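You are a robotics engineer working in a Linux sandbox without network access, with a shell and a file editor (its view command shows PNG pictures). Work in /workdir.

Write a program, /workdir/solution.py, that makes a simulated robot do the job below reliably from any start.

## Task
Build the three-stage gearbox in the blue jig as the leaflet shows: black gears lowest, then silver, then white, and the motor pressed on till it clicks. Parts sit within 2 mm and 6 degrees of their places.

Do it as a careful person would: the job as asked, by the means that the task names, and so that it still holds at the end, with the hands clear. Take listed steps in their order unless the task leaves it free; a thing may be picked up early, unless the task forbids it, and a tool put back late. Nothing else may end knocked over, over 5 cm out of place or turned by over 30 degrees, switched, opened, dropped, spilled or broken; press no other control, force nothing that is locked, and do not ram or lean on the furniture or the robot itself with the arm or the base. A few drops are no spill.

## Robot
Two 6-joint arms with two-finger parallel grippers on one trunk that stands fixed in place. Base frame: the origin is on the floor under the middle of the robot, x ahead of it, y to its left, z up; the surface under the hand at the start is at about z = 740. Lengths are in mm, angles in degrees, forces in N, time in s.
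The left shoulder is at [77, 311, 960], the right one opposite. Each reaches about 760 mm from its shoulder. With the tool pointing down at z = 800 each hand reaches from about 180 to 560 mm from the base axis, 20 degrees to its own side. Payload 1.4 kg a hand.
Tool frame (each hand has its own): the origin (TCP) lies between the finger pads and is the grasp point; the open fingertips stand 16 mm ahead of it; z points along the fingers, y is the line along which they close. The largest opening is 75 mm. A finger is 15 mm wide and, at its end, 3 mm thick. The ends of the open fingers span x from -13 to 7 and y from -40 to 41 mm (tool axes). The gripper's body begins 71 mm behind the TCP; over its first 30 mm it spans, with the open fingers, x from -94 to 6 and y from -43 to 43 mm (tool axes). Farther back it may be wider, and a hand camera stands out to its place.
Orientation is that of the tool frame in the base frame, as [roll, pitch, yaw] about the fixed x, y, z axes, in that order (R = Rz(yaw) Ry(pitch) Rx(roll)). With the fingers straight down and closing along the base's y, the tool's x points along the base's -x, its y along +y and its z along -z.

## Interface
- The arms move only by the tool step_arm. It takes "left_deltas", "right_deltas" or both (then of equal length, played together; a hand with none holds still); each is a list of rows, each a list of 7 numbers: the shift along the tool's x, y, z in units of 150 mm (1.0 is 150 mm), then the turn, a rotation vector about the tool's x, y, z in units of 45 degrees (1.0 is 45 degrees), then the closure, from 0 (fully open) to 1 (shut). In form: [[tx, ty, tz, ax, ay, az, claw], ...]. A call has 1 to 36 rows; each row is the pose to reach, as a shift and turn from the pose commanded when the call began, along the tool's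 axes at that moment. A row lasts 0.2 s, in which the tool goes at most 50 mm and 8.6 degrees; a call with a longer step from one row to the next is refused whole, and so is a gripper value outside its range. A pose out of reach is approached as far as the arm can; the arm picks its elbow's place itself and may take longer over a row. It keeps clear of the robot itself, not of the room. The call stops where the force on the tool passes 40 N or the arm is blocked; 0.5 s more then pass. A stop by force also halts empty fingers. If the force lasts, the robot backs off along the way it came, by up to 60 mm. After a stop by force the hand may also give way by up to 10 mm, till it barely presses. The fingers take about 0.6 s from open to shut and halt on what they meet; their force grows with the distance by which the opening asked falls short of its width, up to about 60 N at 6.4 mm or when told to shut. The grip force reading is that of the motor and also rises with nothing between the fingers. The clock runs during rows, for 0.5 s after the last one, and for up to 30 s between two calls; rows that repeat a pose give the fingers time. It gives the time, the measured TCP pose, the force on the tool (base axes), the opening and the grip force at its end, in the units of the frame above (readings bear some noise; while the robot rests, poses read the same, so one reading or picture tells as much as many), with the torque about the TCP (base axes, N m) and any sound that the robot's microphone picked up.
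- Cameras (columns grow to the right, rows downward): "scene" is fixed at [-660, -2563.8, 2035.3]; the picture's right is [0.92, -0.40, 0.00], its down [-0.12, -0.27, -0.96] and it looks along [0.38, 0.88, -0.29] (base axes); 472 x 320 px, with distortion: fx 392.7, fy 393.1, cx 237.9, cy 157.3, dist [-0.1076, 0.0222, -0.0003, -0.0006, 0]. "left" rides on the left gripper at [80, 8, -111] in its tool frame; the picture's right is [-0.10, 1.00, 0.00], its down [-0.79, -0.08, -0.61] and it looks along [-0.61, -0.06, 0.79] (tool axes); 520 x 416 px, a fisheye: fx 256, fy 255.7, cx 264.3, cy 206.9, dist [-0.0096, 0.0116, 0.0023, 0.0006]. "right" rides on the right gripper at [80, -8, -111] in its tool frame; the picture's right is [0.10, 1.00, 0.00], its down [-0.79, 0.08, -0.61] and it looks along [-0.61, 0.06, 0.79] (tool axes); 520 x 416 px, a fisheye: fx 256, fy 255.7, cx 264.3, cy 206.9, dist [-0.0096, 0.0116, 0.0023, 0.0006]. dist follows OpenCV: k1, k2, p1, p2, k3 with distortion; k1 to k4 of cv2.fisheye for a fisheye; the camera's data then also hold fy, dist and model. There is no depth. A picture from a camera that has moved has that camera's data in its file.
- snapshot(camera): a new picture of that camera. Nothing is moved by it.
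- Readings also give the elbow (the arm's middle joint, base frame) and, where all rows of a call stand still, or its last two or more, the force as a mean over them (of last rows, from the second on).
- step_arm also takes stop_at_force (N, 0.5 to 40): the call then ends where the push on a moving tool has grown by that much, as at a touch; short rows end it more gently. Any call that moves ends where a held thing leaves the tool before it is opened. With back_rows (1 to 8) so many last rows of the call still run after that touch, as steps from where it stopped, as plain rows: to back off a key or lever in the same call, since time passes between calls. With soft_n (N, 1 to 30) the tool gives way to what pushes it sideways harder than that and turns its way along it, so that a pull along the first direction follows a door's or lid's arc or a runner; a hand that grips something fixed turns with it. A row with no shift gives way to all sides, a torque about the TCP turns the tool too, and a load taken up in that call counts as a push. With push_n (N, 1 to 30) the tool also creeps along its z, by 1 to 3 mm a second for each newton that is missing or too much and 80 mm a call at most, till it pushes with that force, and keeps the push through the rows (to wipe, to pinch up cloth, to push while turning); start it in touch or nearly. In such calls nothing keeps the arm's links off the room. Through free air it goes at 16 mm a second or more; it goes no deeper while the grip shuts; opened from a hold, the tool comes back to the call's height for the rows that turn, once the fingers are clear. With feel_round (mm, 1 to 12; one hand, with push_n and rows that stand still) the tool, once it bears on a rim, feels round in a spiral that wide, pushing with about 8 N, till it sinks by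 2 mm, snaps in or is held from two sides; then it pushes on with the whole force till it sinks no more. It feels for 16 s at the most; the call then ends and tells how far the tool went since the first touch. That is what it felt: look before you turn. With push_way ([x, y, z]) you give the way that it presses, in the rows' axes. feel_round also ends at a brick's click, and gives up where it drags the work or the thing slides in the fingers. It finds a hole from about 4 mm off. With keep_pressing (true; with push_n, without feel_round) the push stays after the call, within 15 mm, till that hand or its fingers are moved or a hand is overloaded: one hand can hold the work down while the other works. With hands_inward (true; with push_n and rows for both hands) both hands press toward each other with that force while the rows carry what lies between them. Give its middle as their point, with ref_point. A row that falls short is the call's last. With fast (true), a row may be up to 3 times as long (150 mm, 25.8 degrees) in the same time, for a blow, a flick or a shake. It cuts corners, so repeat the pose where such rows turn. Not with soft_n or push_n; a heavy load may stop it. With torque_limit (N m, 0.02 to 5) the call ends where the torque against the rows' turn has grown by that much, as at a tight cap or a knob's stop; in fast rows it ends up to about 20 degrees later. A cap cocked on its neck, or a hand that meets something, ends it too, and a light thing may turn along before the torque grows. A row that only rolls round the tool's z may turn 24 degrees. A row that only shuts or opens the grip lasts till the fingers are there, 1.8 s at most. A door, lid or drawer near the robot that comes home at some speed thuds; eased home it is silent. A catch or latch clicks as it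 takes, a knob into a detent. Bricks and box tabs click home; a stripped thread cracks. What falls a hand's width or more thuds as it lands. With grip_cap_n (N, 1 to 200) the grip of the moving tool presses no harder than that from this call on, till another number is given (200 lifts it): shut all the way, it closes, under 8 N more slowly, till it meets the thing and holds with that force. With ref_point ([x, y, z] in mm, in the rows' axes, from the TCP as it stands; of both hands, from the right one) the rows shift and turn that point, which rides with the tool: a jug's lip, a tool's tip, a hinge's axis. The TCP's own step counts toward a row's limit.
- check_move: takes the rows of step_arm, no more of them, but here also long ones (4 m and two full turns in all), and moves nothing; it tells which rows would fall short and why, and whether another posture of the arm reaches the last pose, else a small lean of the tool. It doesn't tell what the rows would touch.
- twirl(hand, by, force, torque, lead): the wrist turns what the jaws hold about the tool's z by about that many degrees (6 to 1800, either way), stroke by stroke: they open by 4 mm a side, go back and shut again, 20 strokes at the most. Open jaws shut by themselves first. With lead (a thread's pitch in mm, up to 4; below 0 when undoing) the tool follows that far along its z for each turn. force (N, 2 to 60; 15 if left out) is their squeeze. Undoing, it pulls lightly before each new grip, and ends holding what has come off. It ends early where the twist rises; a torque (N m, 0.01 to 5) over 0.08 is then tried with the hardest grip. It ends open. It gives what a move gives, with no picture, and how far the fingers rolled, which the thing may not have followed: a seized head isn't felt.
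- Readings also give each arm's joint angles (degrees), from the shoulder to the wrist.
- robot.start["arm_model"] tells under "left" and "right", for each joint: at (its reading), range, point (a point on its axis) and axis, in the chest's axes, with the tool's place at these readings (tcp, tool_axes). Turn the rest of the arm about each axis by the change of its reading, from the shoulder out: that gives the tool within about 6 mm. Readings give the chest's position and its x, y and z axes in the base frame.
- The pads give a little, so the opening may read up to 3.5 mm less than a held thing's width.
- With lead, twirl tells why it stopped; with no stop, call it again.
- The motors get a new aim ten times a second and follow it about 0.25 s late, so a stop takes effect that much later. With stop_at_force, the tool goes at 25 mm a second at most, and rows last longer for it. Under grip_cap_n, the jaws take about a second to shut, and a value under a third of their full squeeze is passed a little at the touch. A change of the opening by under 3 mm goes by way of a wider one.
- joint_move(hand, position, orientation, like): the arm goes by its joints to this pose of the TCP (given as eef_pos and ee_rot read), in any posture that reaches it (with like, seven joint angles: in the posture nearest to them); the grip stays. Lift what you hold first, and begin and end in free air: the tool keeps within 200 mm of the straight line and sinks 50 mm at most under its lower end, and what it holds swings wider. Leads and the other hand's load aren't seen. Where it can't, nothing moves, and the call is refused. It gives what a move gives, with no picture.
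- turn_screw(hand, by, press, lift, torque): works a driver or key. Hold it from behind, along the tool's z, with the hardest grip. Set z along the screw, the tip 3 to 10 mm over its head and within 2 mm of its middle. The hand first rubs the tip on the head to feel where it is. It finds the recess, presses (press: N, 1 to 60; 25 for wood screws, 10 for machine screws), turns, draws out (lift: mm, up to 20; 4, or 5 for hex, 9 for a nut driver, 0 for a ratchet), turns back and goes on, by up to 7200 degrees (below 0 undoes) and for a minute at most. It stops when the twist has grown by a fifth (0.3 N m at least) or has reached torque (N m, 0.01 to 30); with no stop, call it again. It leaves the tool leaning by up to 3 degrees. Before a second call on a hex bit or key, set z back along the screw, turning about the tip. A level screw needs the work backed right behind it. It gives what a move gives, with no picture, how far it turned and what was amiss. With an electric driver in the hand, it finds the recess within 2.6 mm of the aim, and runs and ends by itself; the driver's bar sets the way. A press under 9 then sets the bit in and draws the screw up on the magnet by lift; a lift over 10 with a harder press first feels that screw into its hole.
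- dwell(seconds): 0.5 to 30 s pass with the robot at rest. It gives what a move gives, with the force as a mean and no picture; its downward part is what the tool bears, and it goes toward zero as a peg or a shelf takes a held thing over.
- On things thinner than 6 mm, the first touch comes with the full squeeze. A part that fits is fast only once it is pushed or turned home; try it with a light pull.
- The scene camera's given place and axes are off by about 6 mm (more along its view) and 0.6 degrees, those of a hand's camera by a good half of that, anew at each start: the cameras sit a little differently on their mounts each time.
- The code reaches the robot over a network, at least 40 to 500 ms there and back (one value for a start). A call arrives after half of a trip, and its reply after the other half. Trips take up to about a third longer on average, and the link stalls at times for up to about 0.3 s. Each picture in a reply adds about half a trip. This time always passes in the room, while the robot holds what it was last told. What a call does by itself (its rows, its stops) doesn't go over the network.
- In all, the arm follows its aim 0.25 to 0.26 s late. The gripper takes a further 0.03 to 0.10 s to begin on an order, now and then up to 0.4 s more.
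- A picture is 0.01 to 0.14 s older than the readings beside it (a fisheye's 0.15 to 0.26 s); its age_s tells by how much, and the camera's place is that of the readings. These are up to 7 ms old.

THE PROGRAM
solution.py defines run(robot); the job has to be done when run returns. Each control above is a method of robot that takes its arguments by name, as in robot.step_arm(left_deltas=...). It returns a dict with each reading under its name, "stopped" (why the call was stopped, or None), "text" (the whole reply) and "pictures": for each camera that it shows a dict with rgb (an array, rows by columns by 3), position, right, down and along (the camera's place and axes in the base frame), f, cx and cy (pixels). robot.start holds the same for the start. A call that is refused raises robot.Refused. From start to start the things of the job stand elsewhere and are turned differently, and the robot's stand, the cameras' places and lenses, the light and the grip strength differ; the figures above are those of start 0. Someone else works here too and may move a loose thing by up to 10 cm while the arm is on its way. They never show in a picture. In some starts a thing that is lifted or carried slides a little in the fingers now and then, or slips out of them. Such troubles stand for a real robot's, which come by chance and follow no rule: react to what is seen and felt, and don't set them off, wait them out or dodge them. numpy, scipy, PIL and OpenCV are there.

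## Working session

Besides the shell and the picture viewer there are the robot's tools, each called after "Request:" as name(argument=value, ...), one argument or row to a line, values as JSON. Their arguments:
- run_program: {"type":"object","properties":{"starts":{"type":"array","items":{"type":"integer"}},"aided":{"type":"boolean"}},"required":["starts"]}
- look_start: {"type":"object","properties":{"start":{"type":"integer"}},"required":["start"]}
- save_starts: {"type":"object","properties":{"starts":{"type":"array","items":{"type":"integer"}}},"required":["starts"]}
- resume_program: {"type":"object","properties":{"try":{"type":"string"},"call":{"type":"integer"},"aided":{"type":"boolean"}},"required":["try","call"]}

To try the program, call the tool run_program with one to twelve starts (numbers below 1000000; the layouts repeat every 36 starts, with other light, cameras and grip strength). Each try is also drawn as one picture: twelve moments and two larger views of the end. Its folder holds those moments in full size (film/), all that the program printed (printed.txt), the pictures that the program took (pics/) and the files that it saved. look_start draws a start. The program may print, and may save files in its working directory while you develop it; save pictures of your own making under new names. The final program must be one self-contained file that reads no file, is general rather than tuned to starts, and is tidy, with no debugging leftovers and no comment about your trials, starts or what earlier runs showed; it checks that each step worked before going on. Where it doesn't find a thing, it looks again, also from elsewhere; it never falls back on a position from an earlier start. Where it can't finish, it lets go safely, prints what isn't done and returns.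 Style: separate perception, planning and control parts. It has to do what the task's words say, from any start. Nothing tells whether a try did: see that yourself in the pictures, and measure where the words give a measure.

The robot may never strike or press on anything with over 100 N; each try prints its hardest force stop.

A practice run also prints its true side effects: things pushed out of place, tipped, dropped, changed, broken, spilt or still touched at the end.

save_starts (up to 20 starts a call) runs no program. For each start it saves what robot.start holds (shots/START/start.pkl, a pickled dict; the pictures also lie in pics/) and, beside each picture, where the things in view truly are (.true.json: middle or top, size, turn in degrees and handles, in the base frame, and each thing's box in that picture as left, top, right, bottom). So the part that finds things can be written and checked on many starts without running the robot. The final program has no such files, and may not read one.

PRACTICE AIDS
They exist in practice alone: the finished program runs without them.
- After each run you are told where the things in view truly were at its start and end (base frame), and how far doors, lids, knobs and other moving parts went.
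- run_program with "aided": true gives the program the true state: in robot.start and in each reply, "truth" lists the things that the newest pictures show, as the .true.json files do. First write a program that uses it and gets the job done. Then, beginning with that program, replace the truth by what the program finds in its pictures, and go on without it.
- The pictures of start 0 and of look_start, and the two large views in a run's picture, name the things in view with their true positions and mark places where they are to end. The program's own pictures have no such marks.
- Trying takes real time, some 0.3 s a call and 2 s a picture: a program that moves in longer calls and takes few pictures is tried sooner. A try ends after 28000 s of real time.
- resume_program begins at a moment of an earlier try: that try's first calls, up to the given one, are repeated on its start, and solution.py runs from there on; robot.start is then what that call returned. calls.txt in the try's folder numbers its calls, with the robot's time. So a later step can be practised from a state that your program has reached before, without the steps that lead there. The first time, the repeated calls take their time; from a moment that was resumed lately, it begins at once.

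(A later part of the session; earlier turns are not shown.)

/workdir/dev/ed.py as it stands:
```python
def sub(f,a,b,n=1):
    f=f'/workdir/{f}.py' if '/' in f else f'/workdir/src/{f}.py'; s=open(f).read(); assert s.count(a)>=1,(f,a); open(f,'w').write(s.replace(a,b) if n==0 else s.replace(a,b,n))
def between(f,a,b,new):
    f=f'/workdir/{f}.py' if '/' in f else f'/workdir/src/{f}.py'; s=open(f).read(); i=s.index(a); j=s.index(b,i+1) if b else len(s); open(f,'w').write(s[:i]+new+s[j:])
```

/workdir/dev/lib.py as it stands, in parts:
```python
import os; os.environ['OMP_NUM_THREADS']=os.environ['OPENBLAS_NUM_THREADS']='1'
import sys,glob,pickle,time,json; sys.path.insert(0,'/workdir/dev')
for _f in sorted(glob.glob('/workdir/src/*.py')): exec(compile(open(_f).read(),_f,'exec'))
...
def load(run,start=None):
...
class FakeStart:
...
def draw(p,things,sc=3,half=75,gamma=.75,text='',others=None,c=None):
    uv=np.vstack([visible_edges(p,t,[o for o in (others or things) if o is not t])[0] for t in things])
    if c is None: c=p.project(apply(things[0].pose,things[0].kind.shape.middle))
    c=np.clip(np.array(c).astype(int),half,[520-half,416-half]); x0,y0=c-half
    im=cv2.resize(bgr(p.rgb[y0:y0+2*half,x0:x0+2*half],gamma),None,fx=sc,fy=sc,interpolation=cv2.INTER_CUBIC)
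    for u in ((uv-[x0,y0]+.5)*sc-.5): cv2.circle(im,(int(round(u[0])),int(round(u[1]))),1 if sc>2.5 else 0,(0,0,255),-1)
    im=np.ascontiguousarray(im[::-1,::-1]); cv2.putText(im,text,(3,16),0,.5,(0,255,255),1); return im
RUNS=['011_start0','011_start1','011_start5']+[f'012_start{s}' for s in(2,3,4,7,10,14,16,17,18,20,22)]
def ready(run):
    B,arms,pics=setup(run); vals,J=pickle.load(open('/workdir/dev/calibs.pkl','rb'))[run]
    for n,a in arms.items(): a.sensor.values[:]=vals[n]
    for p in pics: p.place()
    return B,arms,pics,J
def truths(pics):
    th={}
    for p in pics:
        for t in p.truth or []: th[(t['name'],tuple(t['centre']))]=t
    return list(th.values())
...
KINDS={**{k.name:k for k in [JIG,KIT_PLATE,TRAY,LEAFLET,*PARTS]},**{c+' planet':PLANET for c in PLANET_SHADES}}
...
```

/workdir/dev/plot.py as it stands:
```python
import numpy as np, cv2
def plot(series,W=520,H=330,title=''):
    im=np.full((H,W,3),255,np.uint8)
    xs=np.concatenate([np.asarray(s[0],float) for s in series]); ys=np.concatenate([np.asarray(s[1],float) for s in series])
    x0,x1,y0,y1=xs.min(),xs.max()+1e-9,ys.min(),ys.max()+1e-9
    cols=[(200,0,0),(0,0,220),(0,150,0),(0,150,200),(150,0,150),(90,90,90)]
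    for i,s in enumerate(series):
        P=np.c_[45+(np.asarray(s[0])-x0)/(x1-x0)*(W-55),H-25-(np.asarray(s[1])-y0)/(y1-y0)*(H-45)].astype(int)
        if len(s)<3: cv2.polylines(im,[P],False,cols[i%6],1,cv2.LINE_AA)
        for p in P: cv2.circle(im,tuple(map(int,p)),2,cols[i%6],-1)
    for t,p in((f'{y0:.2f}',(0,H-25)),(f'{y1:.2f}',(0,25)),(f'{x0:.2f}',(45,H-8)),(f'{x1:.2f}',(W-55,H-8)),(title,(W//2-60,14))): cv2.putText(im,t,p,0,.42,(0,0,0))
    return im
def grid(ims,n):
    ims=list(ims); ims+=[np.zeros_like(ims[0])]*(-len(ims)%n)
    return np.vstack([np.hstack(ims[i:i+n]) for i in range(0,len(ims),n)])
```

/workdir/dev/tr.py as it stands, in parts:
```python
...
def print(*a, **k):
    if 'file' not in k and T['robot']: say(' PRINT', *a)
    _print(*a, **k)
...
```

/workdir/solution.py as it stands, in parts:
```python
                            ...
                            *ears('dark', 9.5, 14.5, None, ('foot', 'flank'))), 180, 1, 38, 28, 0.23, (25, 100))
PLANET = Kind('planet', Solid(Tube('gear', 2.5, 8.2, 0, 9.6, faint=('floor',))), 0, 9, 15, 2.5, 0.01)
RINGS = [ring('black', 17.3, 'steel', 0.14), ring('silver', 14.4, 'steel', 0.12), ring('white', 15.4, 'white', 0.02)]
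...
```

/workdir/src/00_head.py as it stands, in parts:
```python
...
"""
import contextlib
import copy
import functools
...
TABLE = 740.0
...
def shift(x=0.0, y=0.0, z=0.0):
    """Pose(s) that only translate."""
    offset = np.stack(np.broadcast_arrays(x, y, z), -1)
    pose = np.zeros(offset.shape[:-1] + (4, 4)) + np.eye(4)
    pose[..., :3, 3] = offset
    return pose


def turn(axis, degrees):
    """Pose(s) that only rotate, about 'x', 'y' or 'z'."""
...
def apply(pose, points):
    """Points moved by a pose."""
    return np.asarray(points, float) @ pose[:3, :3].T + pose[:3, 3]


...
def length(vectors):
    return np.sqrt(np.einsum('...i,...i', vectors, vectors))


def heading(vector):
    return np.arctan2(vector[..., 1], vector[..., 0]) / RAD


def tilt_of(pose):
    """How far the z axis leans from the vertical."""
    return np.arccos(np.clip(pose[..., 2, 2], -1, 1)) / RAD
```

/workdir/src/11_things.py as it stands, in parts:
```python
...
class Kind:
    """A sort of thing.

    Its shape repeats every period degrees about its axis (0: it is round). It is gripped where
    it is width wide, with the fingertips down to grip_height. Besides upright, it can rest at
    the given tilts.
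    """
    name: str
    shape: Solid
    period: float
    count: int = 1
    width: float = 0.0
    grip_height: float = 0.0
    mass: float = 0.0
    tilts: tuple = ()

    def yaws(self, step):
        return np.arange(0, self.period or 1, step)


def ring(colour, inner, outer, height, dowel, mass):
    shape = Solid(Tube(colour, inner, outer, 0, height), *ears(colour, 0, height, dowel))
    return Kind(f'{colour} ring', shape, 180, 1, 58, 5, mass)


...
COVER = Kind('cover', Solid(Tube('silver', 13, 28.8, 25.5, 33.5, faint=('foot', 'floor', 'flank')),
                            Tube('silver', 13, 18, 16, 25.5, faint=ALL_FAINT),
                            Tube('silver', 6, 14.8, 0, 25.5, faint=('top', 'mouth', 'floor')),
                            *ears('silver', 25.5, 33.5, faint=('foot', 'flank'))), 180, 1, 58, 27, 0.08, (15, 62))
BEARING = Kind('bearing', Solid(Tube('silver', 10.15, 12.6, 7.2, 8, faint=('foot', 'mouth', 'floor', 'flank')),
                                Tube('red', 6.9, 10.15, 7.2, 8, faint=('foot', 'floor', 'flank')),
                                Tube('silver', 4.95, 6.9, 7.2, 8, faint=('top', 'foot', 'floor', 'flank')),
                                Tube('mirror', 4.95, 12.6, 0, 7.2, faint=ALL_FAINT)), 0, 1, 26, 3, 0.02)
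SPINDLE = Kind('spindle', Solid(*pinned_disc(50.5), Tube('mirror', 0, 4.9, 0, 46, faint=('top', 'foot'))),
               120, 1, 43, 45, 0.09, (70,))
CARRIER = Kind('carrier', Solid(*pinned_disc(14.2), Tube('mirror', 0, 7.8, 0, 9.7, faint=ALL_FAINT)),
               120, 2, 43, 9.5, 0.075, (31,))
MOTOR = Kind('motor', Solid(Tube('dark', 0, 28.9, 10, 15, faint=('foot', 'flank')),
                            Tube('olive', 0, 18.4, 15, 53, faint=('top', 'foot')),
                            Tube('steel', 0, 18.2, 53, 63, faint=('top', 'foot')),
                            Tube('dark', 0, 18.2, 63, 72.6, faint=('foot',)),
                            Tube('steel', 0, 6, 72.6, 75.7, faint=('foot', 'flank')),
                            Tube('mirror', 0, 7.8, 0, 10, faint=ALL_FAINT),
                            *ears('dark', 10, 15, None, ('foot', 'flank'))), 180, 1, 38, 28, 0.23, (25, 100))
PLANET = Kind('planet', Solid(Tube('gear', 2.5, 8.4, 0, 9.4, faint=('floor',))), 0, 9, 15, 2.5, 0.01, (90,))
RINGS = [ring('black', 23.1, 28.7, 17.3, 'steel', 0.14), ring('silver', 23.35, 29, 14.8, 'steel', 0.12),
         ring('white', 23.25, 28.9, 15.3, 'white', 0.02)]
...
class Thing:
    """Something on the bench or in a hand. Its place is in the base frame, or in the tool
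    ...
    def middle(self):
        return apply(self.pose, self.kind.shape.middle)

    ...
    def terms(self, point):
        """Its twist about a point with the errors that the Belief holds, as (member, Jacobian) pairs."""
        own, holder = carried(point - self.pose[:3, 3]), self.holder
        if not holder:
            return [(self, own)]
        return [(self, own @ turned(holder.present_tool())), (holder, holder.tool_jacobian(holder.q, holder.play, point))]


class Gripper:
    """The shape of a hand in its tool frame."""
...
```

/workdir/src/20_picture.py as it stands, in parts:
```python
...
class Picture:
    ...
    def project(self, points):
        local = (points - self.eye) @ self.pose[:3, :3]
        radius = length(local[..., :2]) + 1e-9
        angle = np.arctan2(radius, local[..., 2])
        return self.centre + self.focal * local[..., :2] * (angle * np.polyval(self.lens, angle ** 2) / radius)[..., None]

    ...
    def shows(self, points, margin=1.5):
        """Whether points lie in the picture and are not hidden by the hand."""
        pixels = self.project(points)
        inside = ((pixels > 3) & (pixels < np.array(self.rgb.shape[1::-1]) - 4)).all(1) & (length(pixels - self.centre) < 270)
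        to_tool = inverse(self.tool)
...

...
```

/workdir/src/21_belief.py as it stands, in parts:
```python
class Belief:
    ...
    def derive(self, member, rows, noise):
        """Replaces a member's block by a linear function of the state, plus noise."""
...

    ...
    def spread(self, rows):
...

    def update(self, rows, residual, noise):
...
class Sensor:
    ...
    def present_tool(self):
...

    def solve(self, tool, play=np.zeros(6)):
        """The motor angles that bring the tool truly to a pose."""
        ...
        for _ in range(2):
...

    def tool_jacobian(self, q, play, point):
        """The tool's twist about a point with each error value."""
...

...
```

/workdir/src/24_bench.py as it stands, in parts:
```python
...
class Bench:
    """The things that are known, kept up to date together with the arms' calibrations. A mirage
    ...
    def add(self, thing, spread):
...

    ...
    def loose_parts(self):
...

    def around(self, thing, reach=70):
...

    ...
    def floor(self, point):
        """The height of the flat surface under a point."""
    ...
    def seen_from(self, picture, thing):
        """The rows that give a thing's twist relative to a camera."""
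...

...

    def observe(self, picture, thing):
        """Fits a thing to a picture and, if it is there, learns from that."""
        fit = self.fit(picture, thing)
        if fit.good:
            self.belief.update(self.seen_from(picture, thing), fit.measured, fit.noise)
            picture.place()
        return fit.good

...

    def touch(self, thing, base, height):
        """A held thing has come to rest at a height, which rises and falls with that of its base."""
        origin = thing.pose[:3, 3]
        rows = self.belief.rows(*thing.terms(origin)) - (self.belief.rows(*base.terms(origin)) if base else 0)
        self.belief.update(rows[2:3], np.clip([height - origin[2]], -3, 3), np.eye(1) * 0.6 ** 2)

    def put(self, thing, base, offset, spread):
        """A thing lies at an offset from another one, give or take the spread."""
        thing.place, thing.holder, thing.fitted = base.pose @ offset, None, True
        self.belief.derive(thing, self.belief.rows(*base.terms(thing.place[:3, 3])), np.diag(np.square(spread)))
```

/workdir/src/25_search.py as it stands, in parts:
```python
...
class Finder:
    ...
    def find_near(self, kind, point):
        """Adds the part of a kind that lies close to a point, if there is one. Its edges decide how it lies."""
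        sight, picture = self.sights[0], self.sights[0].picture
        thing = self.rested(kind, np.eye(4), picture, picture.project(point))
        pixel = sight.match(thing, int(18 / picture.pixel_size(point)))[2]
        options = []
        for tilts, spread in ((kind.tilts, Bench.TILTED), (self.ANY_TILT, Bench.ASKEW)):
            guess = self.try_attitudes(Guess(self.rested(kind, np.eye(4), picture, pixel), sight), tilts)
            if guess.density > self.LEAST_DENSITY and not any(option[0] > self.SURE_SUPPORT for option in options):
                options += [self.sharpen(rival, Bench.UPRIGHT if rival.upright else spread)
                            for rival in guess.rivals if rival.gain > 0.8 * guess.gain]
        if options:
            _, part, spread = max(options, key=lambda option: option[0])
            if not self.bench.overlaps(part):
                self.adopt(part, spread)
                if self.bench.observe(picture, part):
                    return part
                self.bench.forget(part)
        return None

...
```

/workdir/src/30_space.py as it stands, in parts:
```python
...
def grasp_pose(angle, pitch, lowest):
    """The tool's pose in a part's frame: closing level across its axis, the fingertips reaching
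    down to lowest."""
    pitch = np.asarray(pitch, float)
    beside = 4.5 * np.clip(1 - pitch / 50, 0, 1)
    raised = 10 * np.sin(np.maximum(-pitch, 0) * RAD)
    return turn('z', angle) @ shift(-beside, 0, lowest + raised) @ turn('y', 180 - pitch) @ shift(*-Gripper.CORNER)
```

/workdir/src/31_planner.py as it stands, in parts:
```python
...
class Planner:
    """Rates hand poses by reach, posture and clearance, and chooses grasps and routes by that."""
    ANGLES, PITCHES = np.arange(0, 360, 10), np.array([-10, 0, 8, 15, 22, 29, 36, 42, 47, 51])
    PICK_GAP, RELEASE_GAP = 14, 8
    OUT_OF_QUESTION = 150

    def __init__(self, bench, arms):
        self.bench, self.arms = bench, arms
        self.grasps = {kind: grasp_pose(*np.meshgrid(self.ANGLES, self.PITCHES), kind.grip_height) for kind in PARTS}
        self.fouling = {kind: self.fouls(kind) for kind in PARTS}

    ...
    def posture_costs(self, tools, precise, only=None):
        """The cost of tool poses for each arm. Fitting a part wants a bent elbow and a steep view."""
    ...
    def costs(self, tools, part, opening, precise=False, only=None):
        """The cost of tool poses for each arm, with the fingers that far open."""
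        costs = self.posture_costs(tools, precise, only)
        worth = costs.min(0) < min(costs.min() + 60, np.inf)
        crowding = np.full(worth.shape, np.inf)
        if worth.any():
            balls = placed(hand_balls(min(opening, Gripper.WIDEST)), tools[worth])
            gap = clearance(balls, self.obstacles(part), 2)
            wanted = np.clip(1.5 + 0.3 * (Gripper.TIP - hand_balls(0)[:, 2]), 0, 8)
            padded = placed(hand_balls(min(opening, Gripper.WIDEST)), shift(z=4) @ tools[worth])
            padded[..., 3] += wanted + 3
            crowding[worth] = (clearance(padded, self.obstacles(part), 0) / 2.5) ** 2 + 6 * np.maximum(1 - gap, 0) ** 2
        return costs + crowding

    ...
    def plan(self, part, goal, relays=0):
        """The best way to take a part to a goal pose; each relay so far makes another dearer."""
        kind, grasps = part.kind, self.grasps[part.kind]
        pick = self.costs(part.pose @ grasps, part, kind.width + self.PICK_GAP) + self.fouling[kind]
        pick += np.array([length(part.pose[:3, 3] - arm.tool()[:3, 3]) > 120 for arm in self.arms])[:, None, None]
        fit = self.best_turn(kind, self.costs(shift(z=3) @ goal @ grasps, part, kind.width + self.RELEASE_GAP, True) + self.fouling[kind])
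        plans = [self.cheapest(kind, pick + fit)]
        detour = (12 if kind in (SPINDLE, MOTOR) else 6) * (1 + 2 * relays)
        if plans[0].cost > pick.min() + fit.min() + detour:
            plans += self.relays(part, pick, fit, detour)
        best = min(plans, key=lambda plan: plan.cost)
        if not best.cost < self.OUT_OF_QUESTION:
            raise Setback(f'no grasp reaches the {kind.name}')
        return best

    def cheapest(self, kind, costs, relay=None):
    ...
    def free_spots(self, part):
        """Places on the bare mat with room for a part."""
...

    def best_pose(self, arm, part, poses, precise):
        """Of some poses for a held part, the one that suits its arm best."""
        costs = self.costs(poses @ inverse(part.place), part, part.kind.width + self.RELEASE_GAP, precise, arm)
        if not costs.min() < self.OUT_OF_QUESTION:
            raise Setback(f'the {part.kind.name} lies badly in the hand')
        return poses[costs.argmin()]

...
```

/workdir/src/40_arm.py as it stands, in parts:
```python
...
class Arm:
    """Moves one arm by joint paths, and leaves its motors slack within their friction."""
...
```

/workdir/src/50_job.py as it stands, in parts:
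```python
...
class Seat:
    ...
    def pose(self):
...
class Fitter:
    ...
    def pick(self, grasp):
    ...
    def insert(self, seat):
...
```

```bash
cd /workdir; cat > /tmp/e.py <<'E'
import sys; sys.path.insert(0,'/workdir/dev')
from ed import *
sub('11_things',"0, 9, 15, 2.5, 0.01, (90,))","0, 9, 15, 2.5, 0.01)")
sub('25_search',"""(self.ANY_TILT, Bench.ASKEW)):""","""(self.ANY_TILT if kind.period else (), Bench.ASKEW)):""")
E
python3 /tmp/e.py; cat > dev/p3.py <<'E'
"""planner harness on cached benches: p3.py [tilt]"""
from lib import *
cv2.setNumThreads(1)
BN=pickle.load(open('/workdir/dev/benches.pkl','rb'))
SEATZ={COVER:22,BEARING:51,SPINDLE:13,PLANET:64,RINGS[0]:56,CARRIER:64.5,RINGS[1]:74,RINGS[2]:89,MOTOR:95}
def bench(r):
    things,corners,st=BN[r]; b=Bench(); b.table.corners=corners; arms=[Arm(FakeStart(st),n,b.belief) for n in('right','left')]
    for k,T,sh in things: b.add(Thing(KINDS[k],T,shade=sh),[1]*6)
    return b,Planner(b,arms)
def goal(b,kind): return b.things[0].pose@shift(z=SEATZ[kind]+{SPINDLE:3,CARRIER:3.5,BEARING:1.5}.get(kind,0))@turn('z',-90*(kind.period==120))
def desc(P,b,t):
    try: p=P.plan(t,goal(b,t.kind)); return '%s:%s%.0f/%.0f%s'%(t.kind.name[:2],p.arm.name[0],180-tilt_of(p.grasp),p.cost,'*' if p.relay is not None else '')
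    except Setback as e: return t.kind.name[:2]+':FAIL'
def go(r):
    b,P=bench(r); out=[]; t0=time.time()
    if sys.argv[1:]==['tilt']:
        for kind,tilt in((SPINDLE,69),(CARRIER,31),(COVER,62),(MOTOR,25)):
            t=next(t for t in b.things if t.kind is kind); keep=t.place; rs=np.random.RandomState(len(r)+int(r[9:]))
            for way in rs.uniform(0,360,2):
                att=turn('z',way)@turn('y',tilt); t.place=shift(*keep[:2,3],b.floor(keep[:3,3])-apply(att,kind.shape.rims)[:,2].min())@att; out.append(desc(P,b,t))
            t.place=keep
    else: out=[d for d in [desc(P,b,t) for t in b.loose_parts()] if 'FAIL' in d or int(d.strip('*').split('/')[1])>20]
    print(r[9:],'%.0fs'%(time.time()-t0),' '.join(out),flush=True)
if __name__=='__main__':
    from multiprocessing import Pool
    with Pool(2) as P: P.map(go,RUNS,1)
E
python3 dev/p3.py; python3 dev/p3.py tilt
```

```text
0 2s 
1 3s 
5 2s pl:FAIL pl:FAIL
2 3s 
3 1s 
4 2s 
7 2s 
10 2s 
14 2s 
17 2s co:FAIL
16 2s 
18 2s sp:l51/21*
20 3s 
22 2s 
0 1s sp:l42/14 sp:l51/26* ca:l22/4 ca:l29/4 co:l51/18* co:FAIL mo:r42/14 mo:FAIL
1 2s sp:r51/50* sp:r51/20* ca:l29/7 ca:l29/7 co:l51/12* co:FAIL mo:l36/9 mo:l36/8
5 1s sp:r36/10 sp:l42/12 ca:l36/8* ca:l36/8* co:FAIL co:FAIL mo:FAIL mo:l47/22
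2 2s sp:FAIL sp:r36/10 ca:l29/6 ca:r8/1 co:l51/22* co:r10/8 mo:l42/12 mo:l36/7
3 2s sp:FAIL sp:FAIL ca:l29/7 ca:l29/5 co:l51/32 co:l36/11 mo:l29/5 mo:l29/6
4 1s sp:l10/21 sp:r51/20* ca:l8/1 ca:l15/3 co:FAIL co:l29/6 mo:l15/1 mo:l15/2
7 1s sp:l51/22* sp:l10/32* ca:l29/8 ca:r22/6 co:l36/16 co:r10/15* mo:r29/4 mo:r22/4
10 2s sp:l51/23* sp:l42/15 ca:l29/6 ca:l22/3 co:l42/9* co:l22/4 mo:l29/8 mo:l15/2
14 3s sp:r47/16 sp:FAIL ca:r29/8 ca:r8/1 co:r42/17 co:r10/6 mo:FAIL mo:l42/13
16 2s sp:FAIL sp:l51/16* ca:l15/6 ca:l29/4 co:l10/9 co:l42/12 mo:r36/7 mo:l15/2
17 2s sp:FAIL sp:l10/29 ca:l15/3 ca:l15/2 co:l51/45* co:l10/10 mo:l29/4 mo:l15/3
18 1s sp:FAIL sp:FAIL ca:l36/8* ca:l22/9* co:FAIL co:r47/21 mo:l47/14 mo:l42/16
22 1s sp:l36/9 sp:l10/11 ca:l15/2 ca:l10/5 co:l10/12 co:r47/14* mo:l15/3 mo:r29/4
20 2s sp:l36/11 sp:FAIL ca:l0/8 ca:r47/10* co:l10/9 co:FAIL mo:l15/2 mo:l15/2
```

```bash
cd /workdir; cat > /tmp/e.py <<'E'
import sys; sys.path.insert(0,'/workdir/dev')
from ed import *
f='31_planner'
sub(f,"np.array([-10, 0, 8, 15, 22, 29, 36, 42, 47, 51])","np.array([-24, -17, -10, 0, 8, 15, 22, 29, 36, 42, 47, 51, 62, 75, 90])")
sub(f,"""        best = min(plans, key=lambda plan: plan.cost)
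""","""        if tilt_of(part.pose) > 10 and not min(plan.cost for plan in plans) < pick.min() + 40:
            plans += self.hauls(part, pick, fit, 4 * detour)
        best = min(plans, key=lambda plan: plan.cost)
""")
sub(f,"""    def best_pose(""",'''    def hauls(self, part, pick, fit, detour):
        """Plans that take a toppled part, as it lies, to where it can be taken up better."""
        kind, grasps = part.kind, self.grasps[part.kind]
        lying = shift(*-part.middle()[:2], -self.bench.floor(part.middle()) + TABLE) @ part.pose

        def plan_for(pose, there):
            plan = self.cheapest(kind, there + pick, pose)
            plan.cost += (there + fit).min() + detour
            return plan

        spots = sorted(self.free_spots(part), key=lambda spot: min(length(spot - arm.chain.base[:2]) for arm in self.arms))
        poses = [shift(*spot) @ turn('z', yaw) @ lying for spot in spots[:60:6] for yaw in self.ANGLES[::3]]
        poses.sort(key=lambda pose: plan_for(pose, self.posture_costs(pose @ grasps, False) + self.fouling[kind]).cost)
        return [plan_for(pose, self.costs(pose @ grasps, part, kind.width + self.PICK_GAP)) for pose in poses[:8]]

    def best_pose(''')
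sub(f,"""        worth = costs.min(0) < min(costs.min() + 60, np.inf)
""","""        worth = costs.min(0) < min(costs.min() + 90, self.OUT_OF_QUESTION)
""")
sub('11_things',"120, 1, 43, 45, 0.09, (70,))","120, 1, 43, 41, 0.09, (70,))")
sub('11_things',"120, 2, 43, 9.5, 0.075, (31,))","120, 2, 43, 6.3, 0.075, (31,))")
sub('dev/p3',"'*' if p.relay is not None else '')","'' if p.relay is None else '*' if tilt_of(p.relay)<5 else '**')")
E
python3 /tmp/e.py;  python3 dev/p3.py | tr '\n' ';'; echo; python3 dev/p3.py tilt
```

```text
0 3s ;1 4s ;5 5s pl:FAIL pl:FAIL;2 5s ;3 2s ;7 2s ;4 4s ;10 4s ;14 5s ;16 4s ;17 4s co:FAIL;18 3s sp:l51/21*;20 4s ;22 4s ;
0 4s sp:l42/15 sp:l62/23* ca:l22/4 ca:l29/4 co:l51/18* co:FAIL mo:r42/14 mo:l62/37
1 4s sp:r62/23* sp:r51/19* ca:l36/8 ca:l36/7 co:l51/12* co:l90/35** mo:l36/9 mo:l36/8
5 3s sp:r36/11 sp:l42/14 ca:l36/8* ca:l36/8* co:l90/36** co:l62/27* mo:l62/32* mo:l47/22
2 3s sp:r90/58** sp:r36/11 ca:l29/6 ca:r8/1 co:l62/19* co:r17/6 mo:l42/12 mo:l36/7
4 2s sp:r24/9 sp:r24/10 ca:l8/1 ca:l15/3 co:r90/53** co:l29/6 mo:l15/1 mo:l15/2
3 3s sp:FAIL sp:l24/32* ca:l29/7 ca:l29/5 co:l51/32 co:l36/11 mo:l29/5 mo:l29/6
7 2s sp:l62/28* sp:l24/18* ca:l29/8 ca:r22/9 co:l36/16 co:r17/13* mo:r29/4 mo:r22/4
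10 3s sp:l51/22* sp:l24/10 ca:l36/7 ca:l22/5 co:l42/9* co:l22/4 mo:l29/8 mo:l15/2
14 5s sp:r24/15 sp:l62/43* ca:l47/9* ca:r8/1 co:r42/17 co:r17/4 mo:l62/32* mo:l42/13
16 4s sp:r90/65** sp:r24/14 ca:l24/6 ca:l29/4 co:l24/7 co:l42/12 mo:l24/6 mo:l15/2
17 3s sp:FAIL sp:l24/7 ca:l15/4 ca:l15/2 co:l62/19* co:l17/6 mo:l29/4 mo:l15/3
18 4s sp:FAIL sp:FAIL ca:l36/8* ca:l22/10* co:r62/33* co:r47/21 mo:l47/14 mo:l42/16
22 2s sp:l36/9 sp:l24/6 ca:l15/2 ca:l17/5 co:l24/8 co:r47/14* mo:l15/3 mo:r29/4
20 5s sp:l24/9 sp:l90/59** ca:l10/10 ca:r47/10* co:l24/7 co:r90/31** mo:l15/2 mo:l15/2
```

```bash
cd /workdir; cat > /tmp/t.py <<'E'
import sys; sys.path.insert(0,'/workdir/dev')
from p3 import *
def why(P,b,t):
    g=P.grasps[t.kind]; pc=P.posture_costs(t.pose@g,False); c=P.costs(t.pose@g,t,t.kind.width+14)
    print(t.kind.name,t.middle().round(),'way %.0f'%heading(t.pose[:3,2]),'r',[round(length((t.middle()-a.chain.base)[:2])) for a in P.arms],[(o.kind.name,round(length(o.middle()-t.middle()))) for o in b.around(t,10)])
    print(' posture',pc.min((0,2)).round()); print(' +foul',(pc+P.fouling[t.kind]).min((0,2)).round()); print(' all',(c+P.fouling[t.kind]).min((0,2)).round())
b,P=bench('012_start17'); why(P,b,next(t for t in b.things if t.kind is COVER))
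for r in('012_start3','012_start17','012_start18'):
    b,P=bench(r); t=next(t for t in b.things if t.kind is SPINDLE); keep=t.place; rs=np.random.RandomState(len(r)+int(r[9:])); way=rs.uniform(0,360,2)[0]
    att=turn('z',way)@turn('y',69); t.place=shift(*keep[:2,3],b.floor(keep[:3,3])-apply(att,t.kind.shape.rims)[:,2].min())@att; why(P,b,t)
b,P=bench('011_start5')
for t in b.loose_parts():
    if min(length((t.middle()-a.chain.base)[:2]) for a in P.arms)>690: why(P,b,t)
ch=P.arms[0].chain; print(ch.base,ch.shoulder,ch.upper,ch.fore,ch.link,ch.offset,ch.low.round(),ch.high.round())
import json; print([(u['name'],u['centre']) for u in json.load(open('/workdir/shots/5/pics/000_scene.true.json')) if u['centre'][0]>680] if os.path.exists('/workdir/shots/5/pics/000_scene.true.json') else os.listdir('/workdir/shots/5/pics'))
E
python3 /tmp/t.py
```

```text
cover [607. 276. 763.] way 0 r [795, 548] [('kit plate', 134), ('spindle', 81)]
 posture [inf inf inf inf inf inf inf inf inf inf inf inf inf inf  0.]
 +foul [inf inf inf inf inf inf inf inf inf inf inf inf inf inf inf]
 all [inf inf inf inf inf inf inf inf inf inf inf inf inf inf inf]
spindle [545.  85. 755.] way -80 r [619, 531] [('jig', 87), ('kit plate', 176), ('leaflet', 311)]
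 posture [ 4.  7. 11. 21. 23. 10.  6.  4.  3.  3.  2.  2.  1.  1.  1.]
 +foul [ 4.  7. 11. 21. 23. 10.  6.  4.  3.  3.  2.  2.  1.  1.  1.]
 all [ 145.  450.  473. 1810. 1632. 2484. 2588. 2096. 1795. 1390. 1108.  716.  694.   97.    3.]
spindle [670. 295. 755.] way -98 r [852, 610] [('kit plate', 194), ('cover', 66)]
 posture [inf inf inf inf inf inf inf 18.  5.  3.  2.  2.  1.  1.  2.]
 +foul [inf inf inf inf inf inf inf 18.  5.  3.  2.  2.  1.  1.  2.]
 all [  inf   inf   inf   inf   inf   inf   inf 7118. 5273. 2767. 1622.  910.  819.  262.  202.]
spindle [757. 138. 755.] way -49 r [824, 716] []
 posture [inf inf inf inf inf inf inf inf inf inf inf inf inf inf inf]
 +foul [inf inf inf inf inf inf inf inf inf inf inf inf inf inf inf]
 all [inf inf inf inf inf inf inf inf inf inf inf inf inf inf inf]
planet [ 770. -394.  745.] way 0 r [716, 993] []
 posture [inf inf inf inf inf inf inf inf inf inf inf inf  9. 21. 42.]
 +foul [inf inf inf inf inf inf inf inf inf inf inf inf  9. 22. 43.]
 all [   inf    inf    inf    inf    inf    inf    inf    inf    inf    inf    inf    inf  2655. 18421. 51234.]
planet [ 778. -327.  745.] way 0 r [718, 953] []
 posture [inf inf inf inf inf inf inf inf inf inf inf inf  9. 21. 42.]
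 +foul [inf inf inf inf inf inf inf inf inf inf inf inf  9. 22. 43.]
 all [   inf    inf    inf    inf    inf    inf    inf    inf    inf    inf    inf    inf  2662. 18421. 51234.]
[  60. -300.  960.] 20.012496096189484 264.0232944268366 252.18665706178825 74.01413382541712 [ 44.     0.   166.31] [-148.  -88.  -12.  -74.  -88. -118.] [173. 118. 161. 102.  88. 118.]Traceback (most recent call last):
  File "/tmp/t.py", line 15, in <module>
    import json; print([(u['name'],u['centre']) for u in json.load(open('/workdir/shots/5/pics/000_scene.true.json')) if u['centre'][0]>680] if os.path.exists('/workdir/shots/5/pics/000_scene.true.json') else os.listdir('/workdir/shots/5/pics'))
                                                                                                                         ~^^^^^^^^^^
TypeError: string indices must be integers, not 'str'
```

```bash
cd /workdir; cat > /tmp/t.py <<'E'
import sys; sys.path.insert(0,'/workdir/dev')
from p3 import *
b,P=bench('012_start17'); t=next(t for t in b.things if t.kind is COVER); print(t.pose.round(2))
B,arms,pics,J=ready('012_start17'); ps=[p for p in pics if p.shows(t.middle()[None])[0]]; ps.sort(key=lambda p:length(p.eye-t.middle()))
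print([u for u in truths(pics) if 'cover' in u['name']][0], [p.tag for p in ps[:4]])
cv2.imwrite('/workdir/view/a.png',grid([draw(p,[Thing(PLANET,shift(z=-1000))],3,50,c=p.project(t.middle())) for p in ps[:4]],4))
print(P.fouling[COVER][-3:].round())
E
python3 /tmp/t.py
```

```text
[[  0.    -0.47   0.88 589.9 ]
 [  1.     0.     0.   276.17]
 [ -0.     0.88   0.47 753.46]
 [  0.     0.     0.     1.  ]]
{'name': 'gear cover', 'centre': [605.0, 273.0, 762.0], 'size': [81.0, 58.0, 39.0], 'yaw': 108.0, 'tilt': 62, 'foot_top_z': [720.0, 805.0]} ['survey', 'survey', 'jig', 'jig']
[[ 0.  0.  0.  0.  0.  0. inf inf inf inf inf inf inf  0.  0.  0.  0.  0.  0.  0.  0.  0.  0.  0. inf inf inf inf inf inf inf  0.  0.  0.  0.  0.]
 [ 0.  0.  0.  0.  0. inf inf inf inf inf inf inf inf inf  0.  0.  0.  0.  0.  0.  0.  0.  0. inf inf inf inf inf inf inf inf inf  0.  0.  0.  0.]
 [ 0.  0.  0.  0.  0. inf inf inf inf inf inf inf inf inf  0.  0.  0.  0.  0.  0.  0.  0.  0. inf inf inf inf inf inf inf inf inf  0.  0.  0.  0.]]
```

View /workdir/view/a.png

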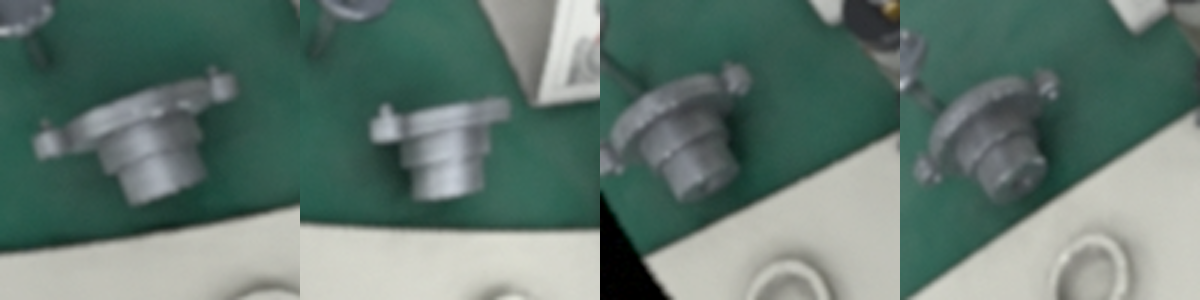

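```bash
cd /workdir; cat > /tmp/e.py <<'E'
import sys; sys.path.insert(0,'/workdir/dev')
from ed import *
f='31_planner'
sub(f,"51, 62, 75, 90])","51, 62, 75, 90, 105, 120])")
sub(f,"np.clip(1 - pitch / 50, 0, 1)","np.clip(1 - pitch / 50, -1, 1)")
E
python3 /tmp/e.py; cat > /tmp/t.py <<'E'
import sys; sys.path.insert(0,'/workdir/dev')
from p3 import *
b,P=bench('012_start17'); t=next(t for t in b.things if t.kind is COVER); g=P.grasps[COVER]
for yaw in (0,18):
  t.place=shift(607,276,0)@turn('z',yaw)@shift(-607,-276,0)@t.place
  pc=P.posture_costs(t.pose@g,False)[1]; c=P.costs(t.pose@g,t,72)[1]
  for k in(-3,-2,-1): print(P.PITCHES[k],[(int(a),round(pc[k,i]),float(P.fouling[COVER][k,i].round()),float(c[k,i].round())) for i,a in enumerate(P.ANGLES) if np.isfinite(pc[k,i])])
  print(desc(P,b,t))
E
python3 /tmp/t.py
```

```text
90 [(230, 4, inf, 343.0), (240, 1, inf, 16.0), (250, 1, inf, 2.0), (260, 0, inf, 0.0), (270, 0, inf, 0.0), (280, 0, inf, 0.0), (290, 1, inf, 8.0), (300, 1, inf, 239.0), (310, 17, inf, 1075.0)]
105 [(200, 41, 0.0, 3314.0), (210, 24, 0.0, 523.0), (220, 15, 0.0, 42.0), (230, 9, inf, 9.0), (240, 4, inf, 4.0), (250, 2, inf, 2.0), (260, 1, inf, 1.0), (270, 0, inf, 0.0), (280, 1, inf, 1.0), (290, 2, inf, 2.0), (300, 5, inf, 204.0), (310, 9, inf, 808.0), (320, 15, 0.0, 840.0), (330, 24, 0.0, 3228.0)]
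120 [(200, 47, inf, 8397.0), (210, 34, inf, 4139.0), (220, 25, inf, 2268.0), (230, 18, inf, 953.0), (240, 12, inf, 150.0), (250, 9, inf, 12.0), (260, 7, inf, 7.0), (270, 6, inf, 6.0), (280, 7, inf, 7.0), (290, 9, inf, 12.0), (300, 13, inf, 492.0), (310, 18, inf, 1603.0), (320, 26, inf, 2269.0), (330, 35, inf, 9195.0), (340, 51, inf, 13849.0)]
co:l105/115**
90 [(190, 43, 0.0, 4742.0), (200, 24, 0.0, 1351.0), (210, 14, 0.0, 186.0), (220, 7, 0.0, 25.0), (230, 3, inf, 3.0), (240, 1, inf, 1.0), (250, 0, inf, 0.0), (260, 0, inf, 0.0), (270, 0, inf, 0.0), (280, 1, inf, 1.0), (290, 11, inf, 114.0)]
105 [(190, 47, 0.0, 8105.0), (200, 33, 0.0, 3306.0), (210, 22, 0.0, 521.0), (220, 13, 0.0, 41.0), (230, 7, inf, 7.0), (240, 4, inf, 4.0), (250, 1, inf, 1.0), (260, 1, inf, 1.0), (270, 1, inf, 1.0), (280, 1, inf, 1.0), (290, 3, inf, 4.0), (300, 6, inf, 497.0)]
120 [(200, 49, inf, 8399.0), (210, 32, inf, 4137.0), (220, 23, inf, 2267.0), (230, 16, inf, 951.0), (240, 11, inf, 149.0), (250, 8, inf, 12.0), (260, 7, inf, 7.0), (270, 7, inf, 7.0), (280, 8, inf, 9.0), (290, 10, inf, 183.0), (300, 14, inf, 417.0), (310, 20, inf, 955.0), (320, 29, inf, 3273.0)]
co:l90/91**Traceback (most recent call last):
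  File "/tmp/e.py", line 5, in <module>
    sub(f,"np.clip(1 - pitch / 50, 0, 1)","np.clip(1 - pitch / 50, -1, 1)")
    ~~~^^^^^^^^^^^^^^^^^^^^^^^^^^^^^^^^^^^^^^^^^^^^^^^^^^^^^^^^^^^^^^^^^^^^
  File "/workdir/dev/ed.py", line 2, in sub
    f=f'/workdir/{f}.py' if '/' in f else f'/workdir/src/{f}.py'; s=open(f).read(); assert s.count(a)>=1,(f,a); open(f,'w').write(s.replace(a,b) if n==0 else s.replace(a,b,n))
                                                                                           ^^^^^^^^^^^^^
AssertionError: ('/workdir/src/31_planner.py', 'np.clip(1 - pitch / 50, 0, 1)')
```

```bash
cd /workdir; cat > /tmp/e.py <<'E'
import sys; sys.path.insert(0,'/workdir/dev')
from ed import *
sub('00_head',"import contextlib\n","")
f='11_things'
sub(f,"""    it is width wide, with the fingertips down to grip_height. Besides upright, it can rest at
    the given tilts.""","""    it is width wide, with the fingertips down to grip_height, give or take grip_slack. Besides
    upright, it can rest at the given tilts.""")
sub(f,"    grip_height: float = 0.0\n","    grip_height: float = 0.0\n    grip_slack: float = 0.0\n")
sub(f,"180, 1, 58, 5, mass)","180, 1, 58, 4.5, 3, mass)")
sub(f,"180, 1, 58, 27, 0.08,","180, 1, 58, 26, 2.2, 0.08,")
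sub(f,"0, 1, 26, 3, 0.02)","0, 1, 26, 3.6, 1.2, 0.02)")
sub(f,"120, 1, 43, 41, 0.09,","120, 1, 43, 41, 2.3, 0.09,")
sub(f,"120, 2, 43, 6.3, 0.075,","120, 2, 43, 6.3, 1.7, 0.075,")
sub(f,"180, 1, 38, 28, 0.23,","180, 1, 38, 28, 4, 0.23,")
sub(f,"0, 9, 15, 2.5, 0.01)","0, 9, 15, 1.5, 2.5, 0.01)")
f='24_bench'
between(f,"    def touch(","    def put(",'''    def allow_slide(self, part, distance):
        """Allows for a held part's having slid up or down by about a distance, and swung about the pads."""
        up = part.holder.present_tool()[2, :3]
        noise = np.diag([.3, .05, .3, .15, 3, .15]) ** 2
        noise[:3, :3] += np.outer(up, up)
        self.belief.derive(part, self.belief.rows((part, np.eye(6))), noise * distance ** 2)

    def touch_floor(self, part, sensor):
        """The fingertips rest on the floor on which a part stands."""
        corner = apply(sensor.present_tool(), Gripper.CORNER)
        rows = self.belief.rows(*part.terms(part.pose[:3, 3]), (sensor, -sensor.tool_jacobian(sensor.q, sensor.play, corner)))
        self.belief.update(rows[2:3], np.clip([corner[2] - part.pose[2, 3]], -5, 5), np.eye(1) * 0.3 ** 2)

    def touch(self, part, base, height):
        """A held part has come to rest near a height, which rises and falls with that of its base."""
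        origin = part.pose[:3, 3]
        rows = self.belief.rows(*part.terms(origin)) - self.belief.rows(*base.terms(origin))
        if abs(height - origin[2]) < 3:
            self.belief.update(rows[2:3], np.array([height - origin[2]]), np.eye(1) * 0.6 ** 2)

''')
sub(f,"""    def observe(self""",'''    def misplacement(self, picture, thing):
        """Fits a thing to a picture loosely. Returns the fit, and how badly it agrees with the thing's pose."""
        fit = self.fit(picture, thing, self.LOOSE)
        if fit.support < 0.45:
            return fit, np.inf
        allowed = self.belief.spread(self.seen_from(picture, thing)) + self.SLACK + fit.noise
        return fit, fit.measured @ np.linalg.solve(allowed, fit.measured)

    def observe(self''')
sub(f,"    SLACK = ","    LOOSE = np.array([2, 2, 3.5, 3, 3, 3])\n    SLACK = ")
f='31_planner'
sub(f,"np.clip(1 - pitch / 50, 0, 1)" if 0 else "beside = 4.5 * np.clip(1 - pitch / 50, 0, 1)" if 0 else "51, 62, 75, 90, 105, 120])","51, 62, 75, 90])")
E
python3 /tmp/e.py; grep -n "beside\|PITCHES =" src/31_planner.py
```

```text
15:    ANGLES, PITCHES = np.arange(0, 360, 10), np.array([-24, -17, -10, 0, 8, 15, 22, 29, 36, 42, 47, 51, 62, 75, 90])
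```

```bash
cd /workdir; ls; wc -l src/*.py dev/*.py
```

```text
dev
pics
runs
shots
solution.py
src
start0
view
   100 src/00_head.py
   140 src/10_solids.py
   144 src/11_things.py
    73 src/12_chain.py
    62 src/20_picture.py
   135 src/21_belief.py
   123 src/22_edges.py
   138 src/23_colours.py
   152 src/24_bench.py
   204 src/25_search.py
    62 src/30_space.py
   194 src/31_planner.py
   232 src/40_arm.py
   359 src/50_job.py
    11 dev/a2.py
    28 dev/a3.py
    38 dev/arm.py
    11 dev/b1.py
    45 dev/b2.py
    30 dev/base.py
     8 dev/build.py
    27 dev/c1.py
    13 dev/c10.py
    20 dev/c11.py
    27 dev/c12.py
    14 dev/c2.py
    14 dev/c3.py
     8 dev/c4.py
    17 dev/c5.py
    32 dev/c6.py
    23 dev/c7.py
    28 dev/c8.py
    28 dev/c9.py
    17 dev/cam.py
    26 dev/d1.py
    13 dev/d2.py
    12 dev/d3.py
     9 dev/d4.py
    14 dev/d5.py
    11 dev/e1.py
    30 dev/e2.py
    25 dev/e3.py
    59 dev/e4.py
    23 dev/e5.py
     4 dev/ed.py
   114 dev/edge.py
    13 dev/f1.py
    17 dev/f2.py
    43 dev/f3.py
    28 dev/f4.py
    22 dev/fin.py
    18 dev/g1.py
    26 dev/g2.py
     5 dev/g3.py
    22 dev/g4.py
    36 dev/g5.py
    44 dev/g6.py
     6 dev/gfit.py
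    29 dev/h1.py
    15 dev/h2.py
    31 dev/i1.py
    23 dev/i2.py
    17 dev/i3.py
    13 dev/k1.py
    23 dev/k2.py
    31 dev/kin.py
     7 dev/l1.py
    70 dev/lib.py
     5 dev/m1.py
    17 dev/p1.py
     9 dev/p2.py
    26 dev/p3.py
    15 dev/plot.py
    18 dev/pu.py
    38 dev/rec.py
    22 dev/s1.py
     7 dev/s2.py
     4 dev/sh.py
    10 dev/sheet.py
    37 dev/shp.py
    10 dev/t1.py
     3 dev/t10.py
    13 dev/t2.py
    30 dev/t3.py
     4 dev/t4.py
    11 dev/t5.py
    14 dev/t6.py
    11 dev/t7.py
     4 dev/t8.py
     3 dev/t9.py
    84 dev/tr.py
     9 dev/truth.py
     6 dev/up.py
     8 dev/v1.py
    10 dev/v2.py
     6 dev/v3.py
    12 dev/v4.py
    14 dev/v5.py
     7 dev/v6.py
     9 dev/v7.py
    36 dev/x1.py
    98 dev/x2.py
    14 dev/y.py
  4060 total
```

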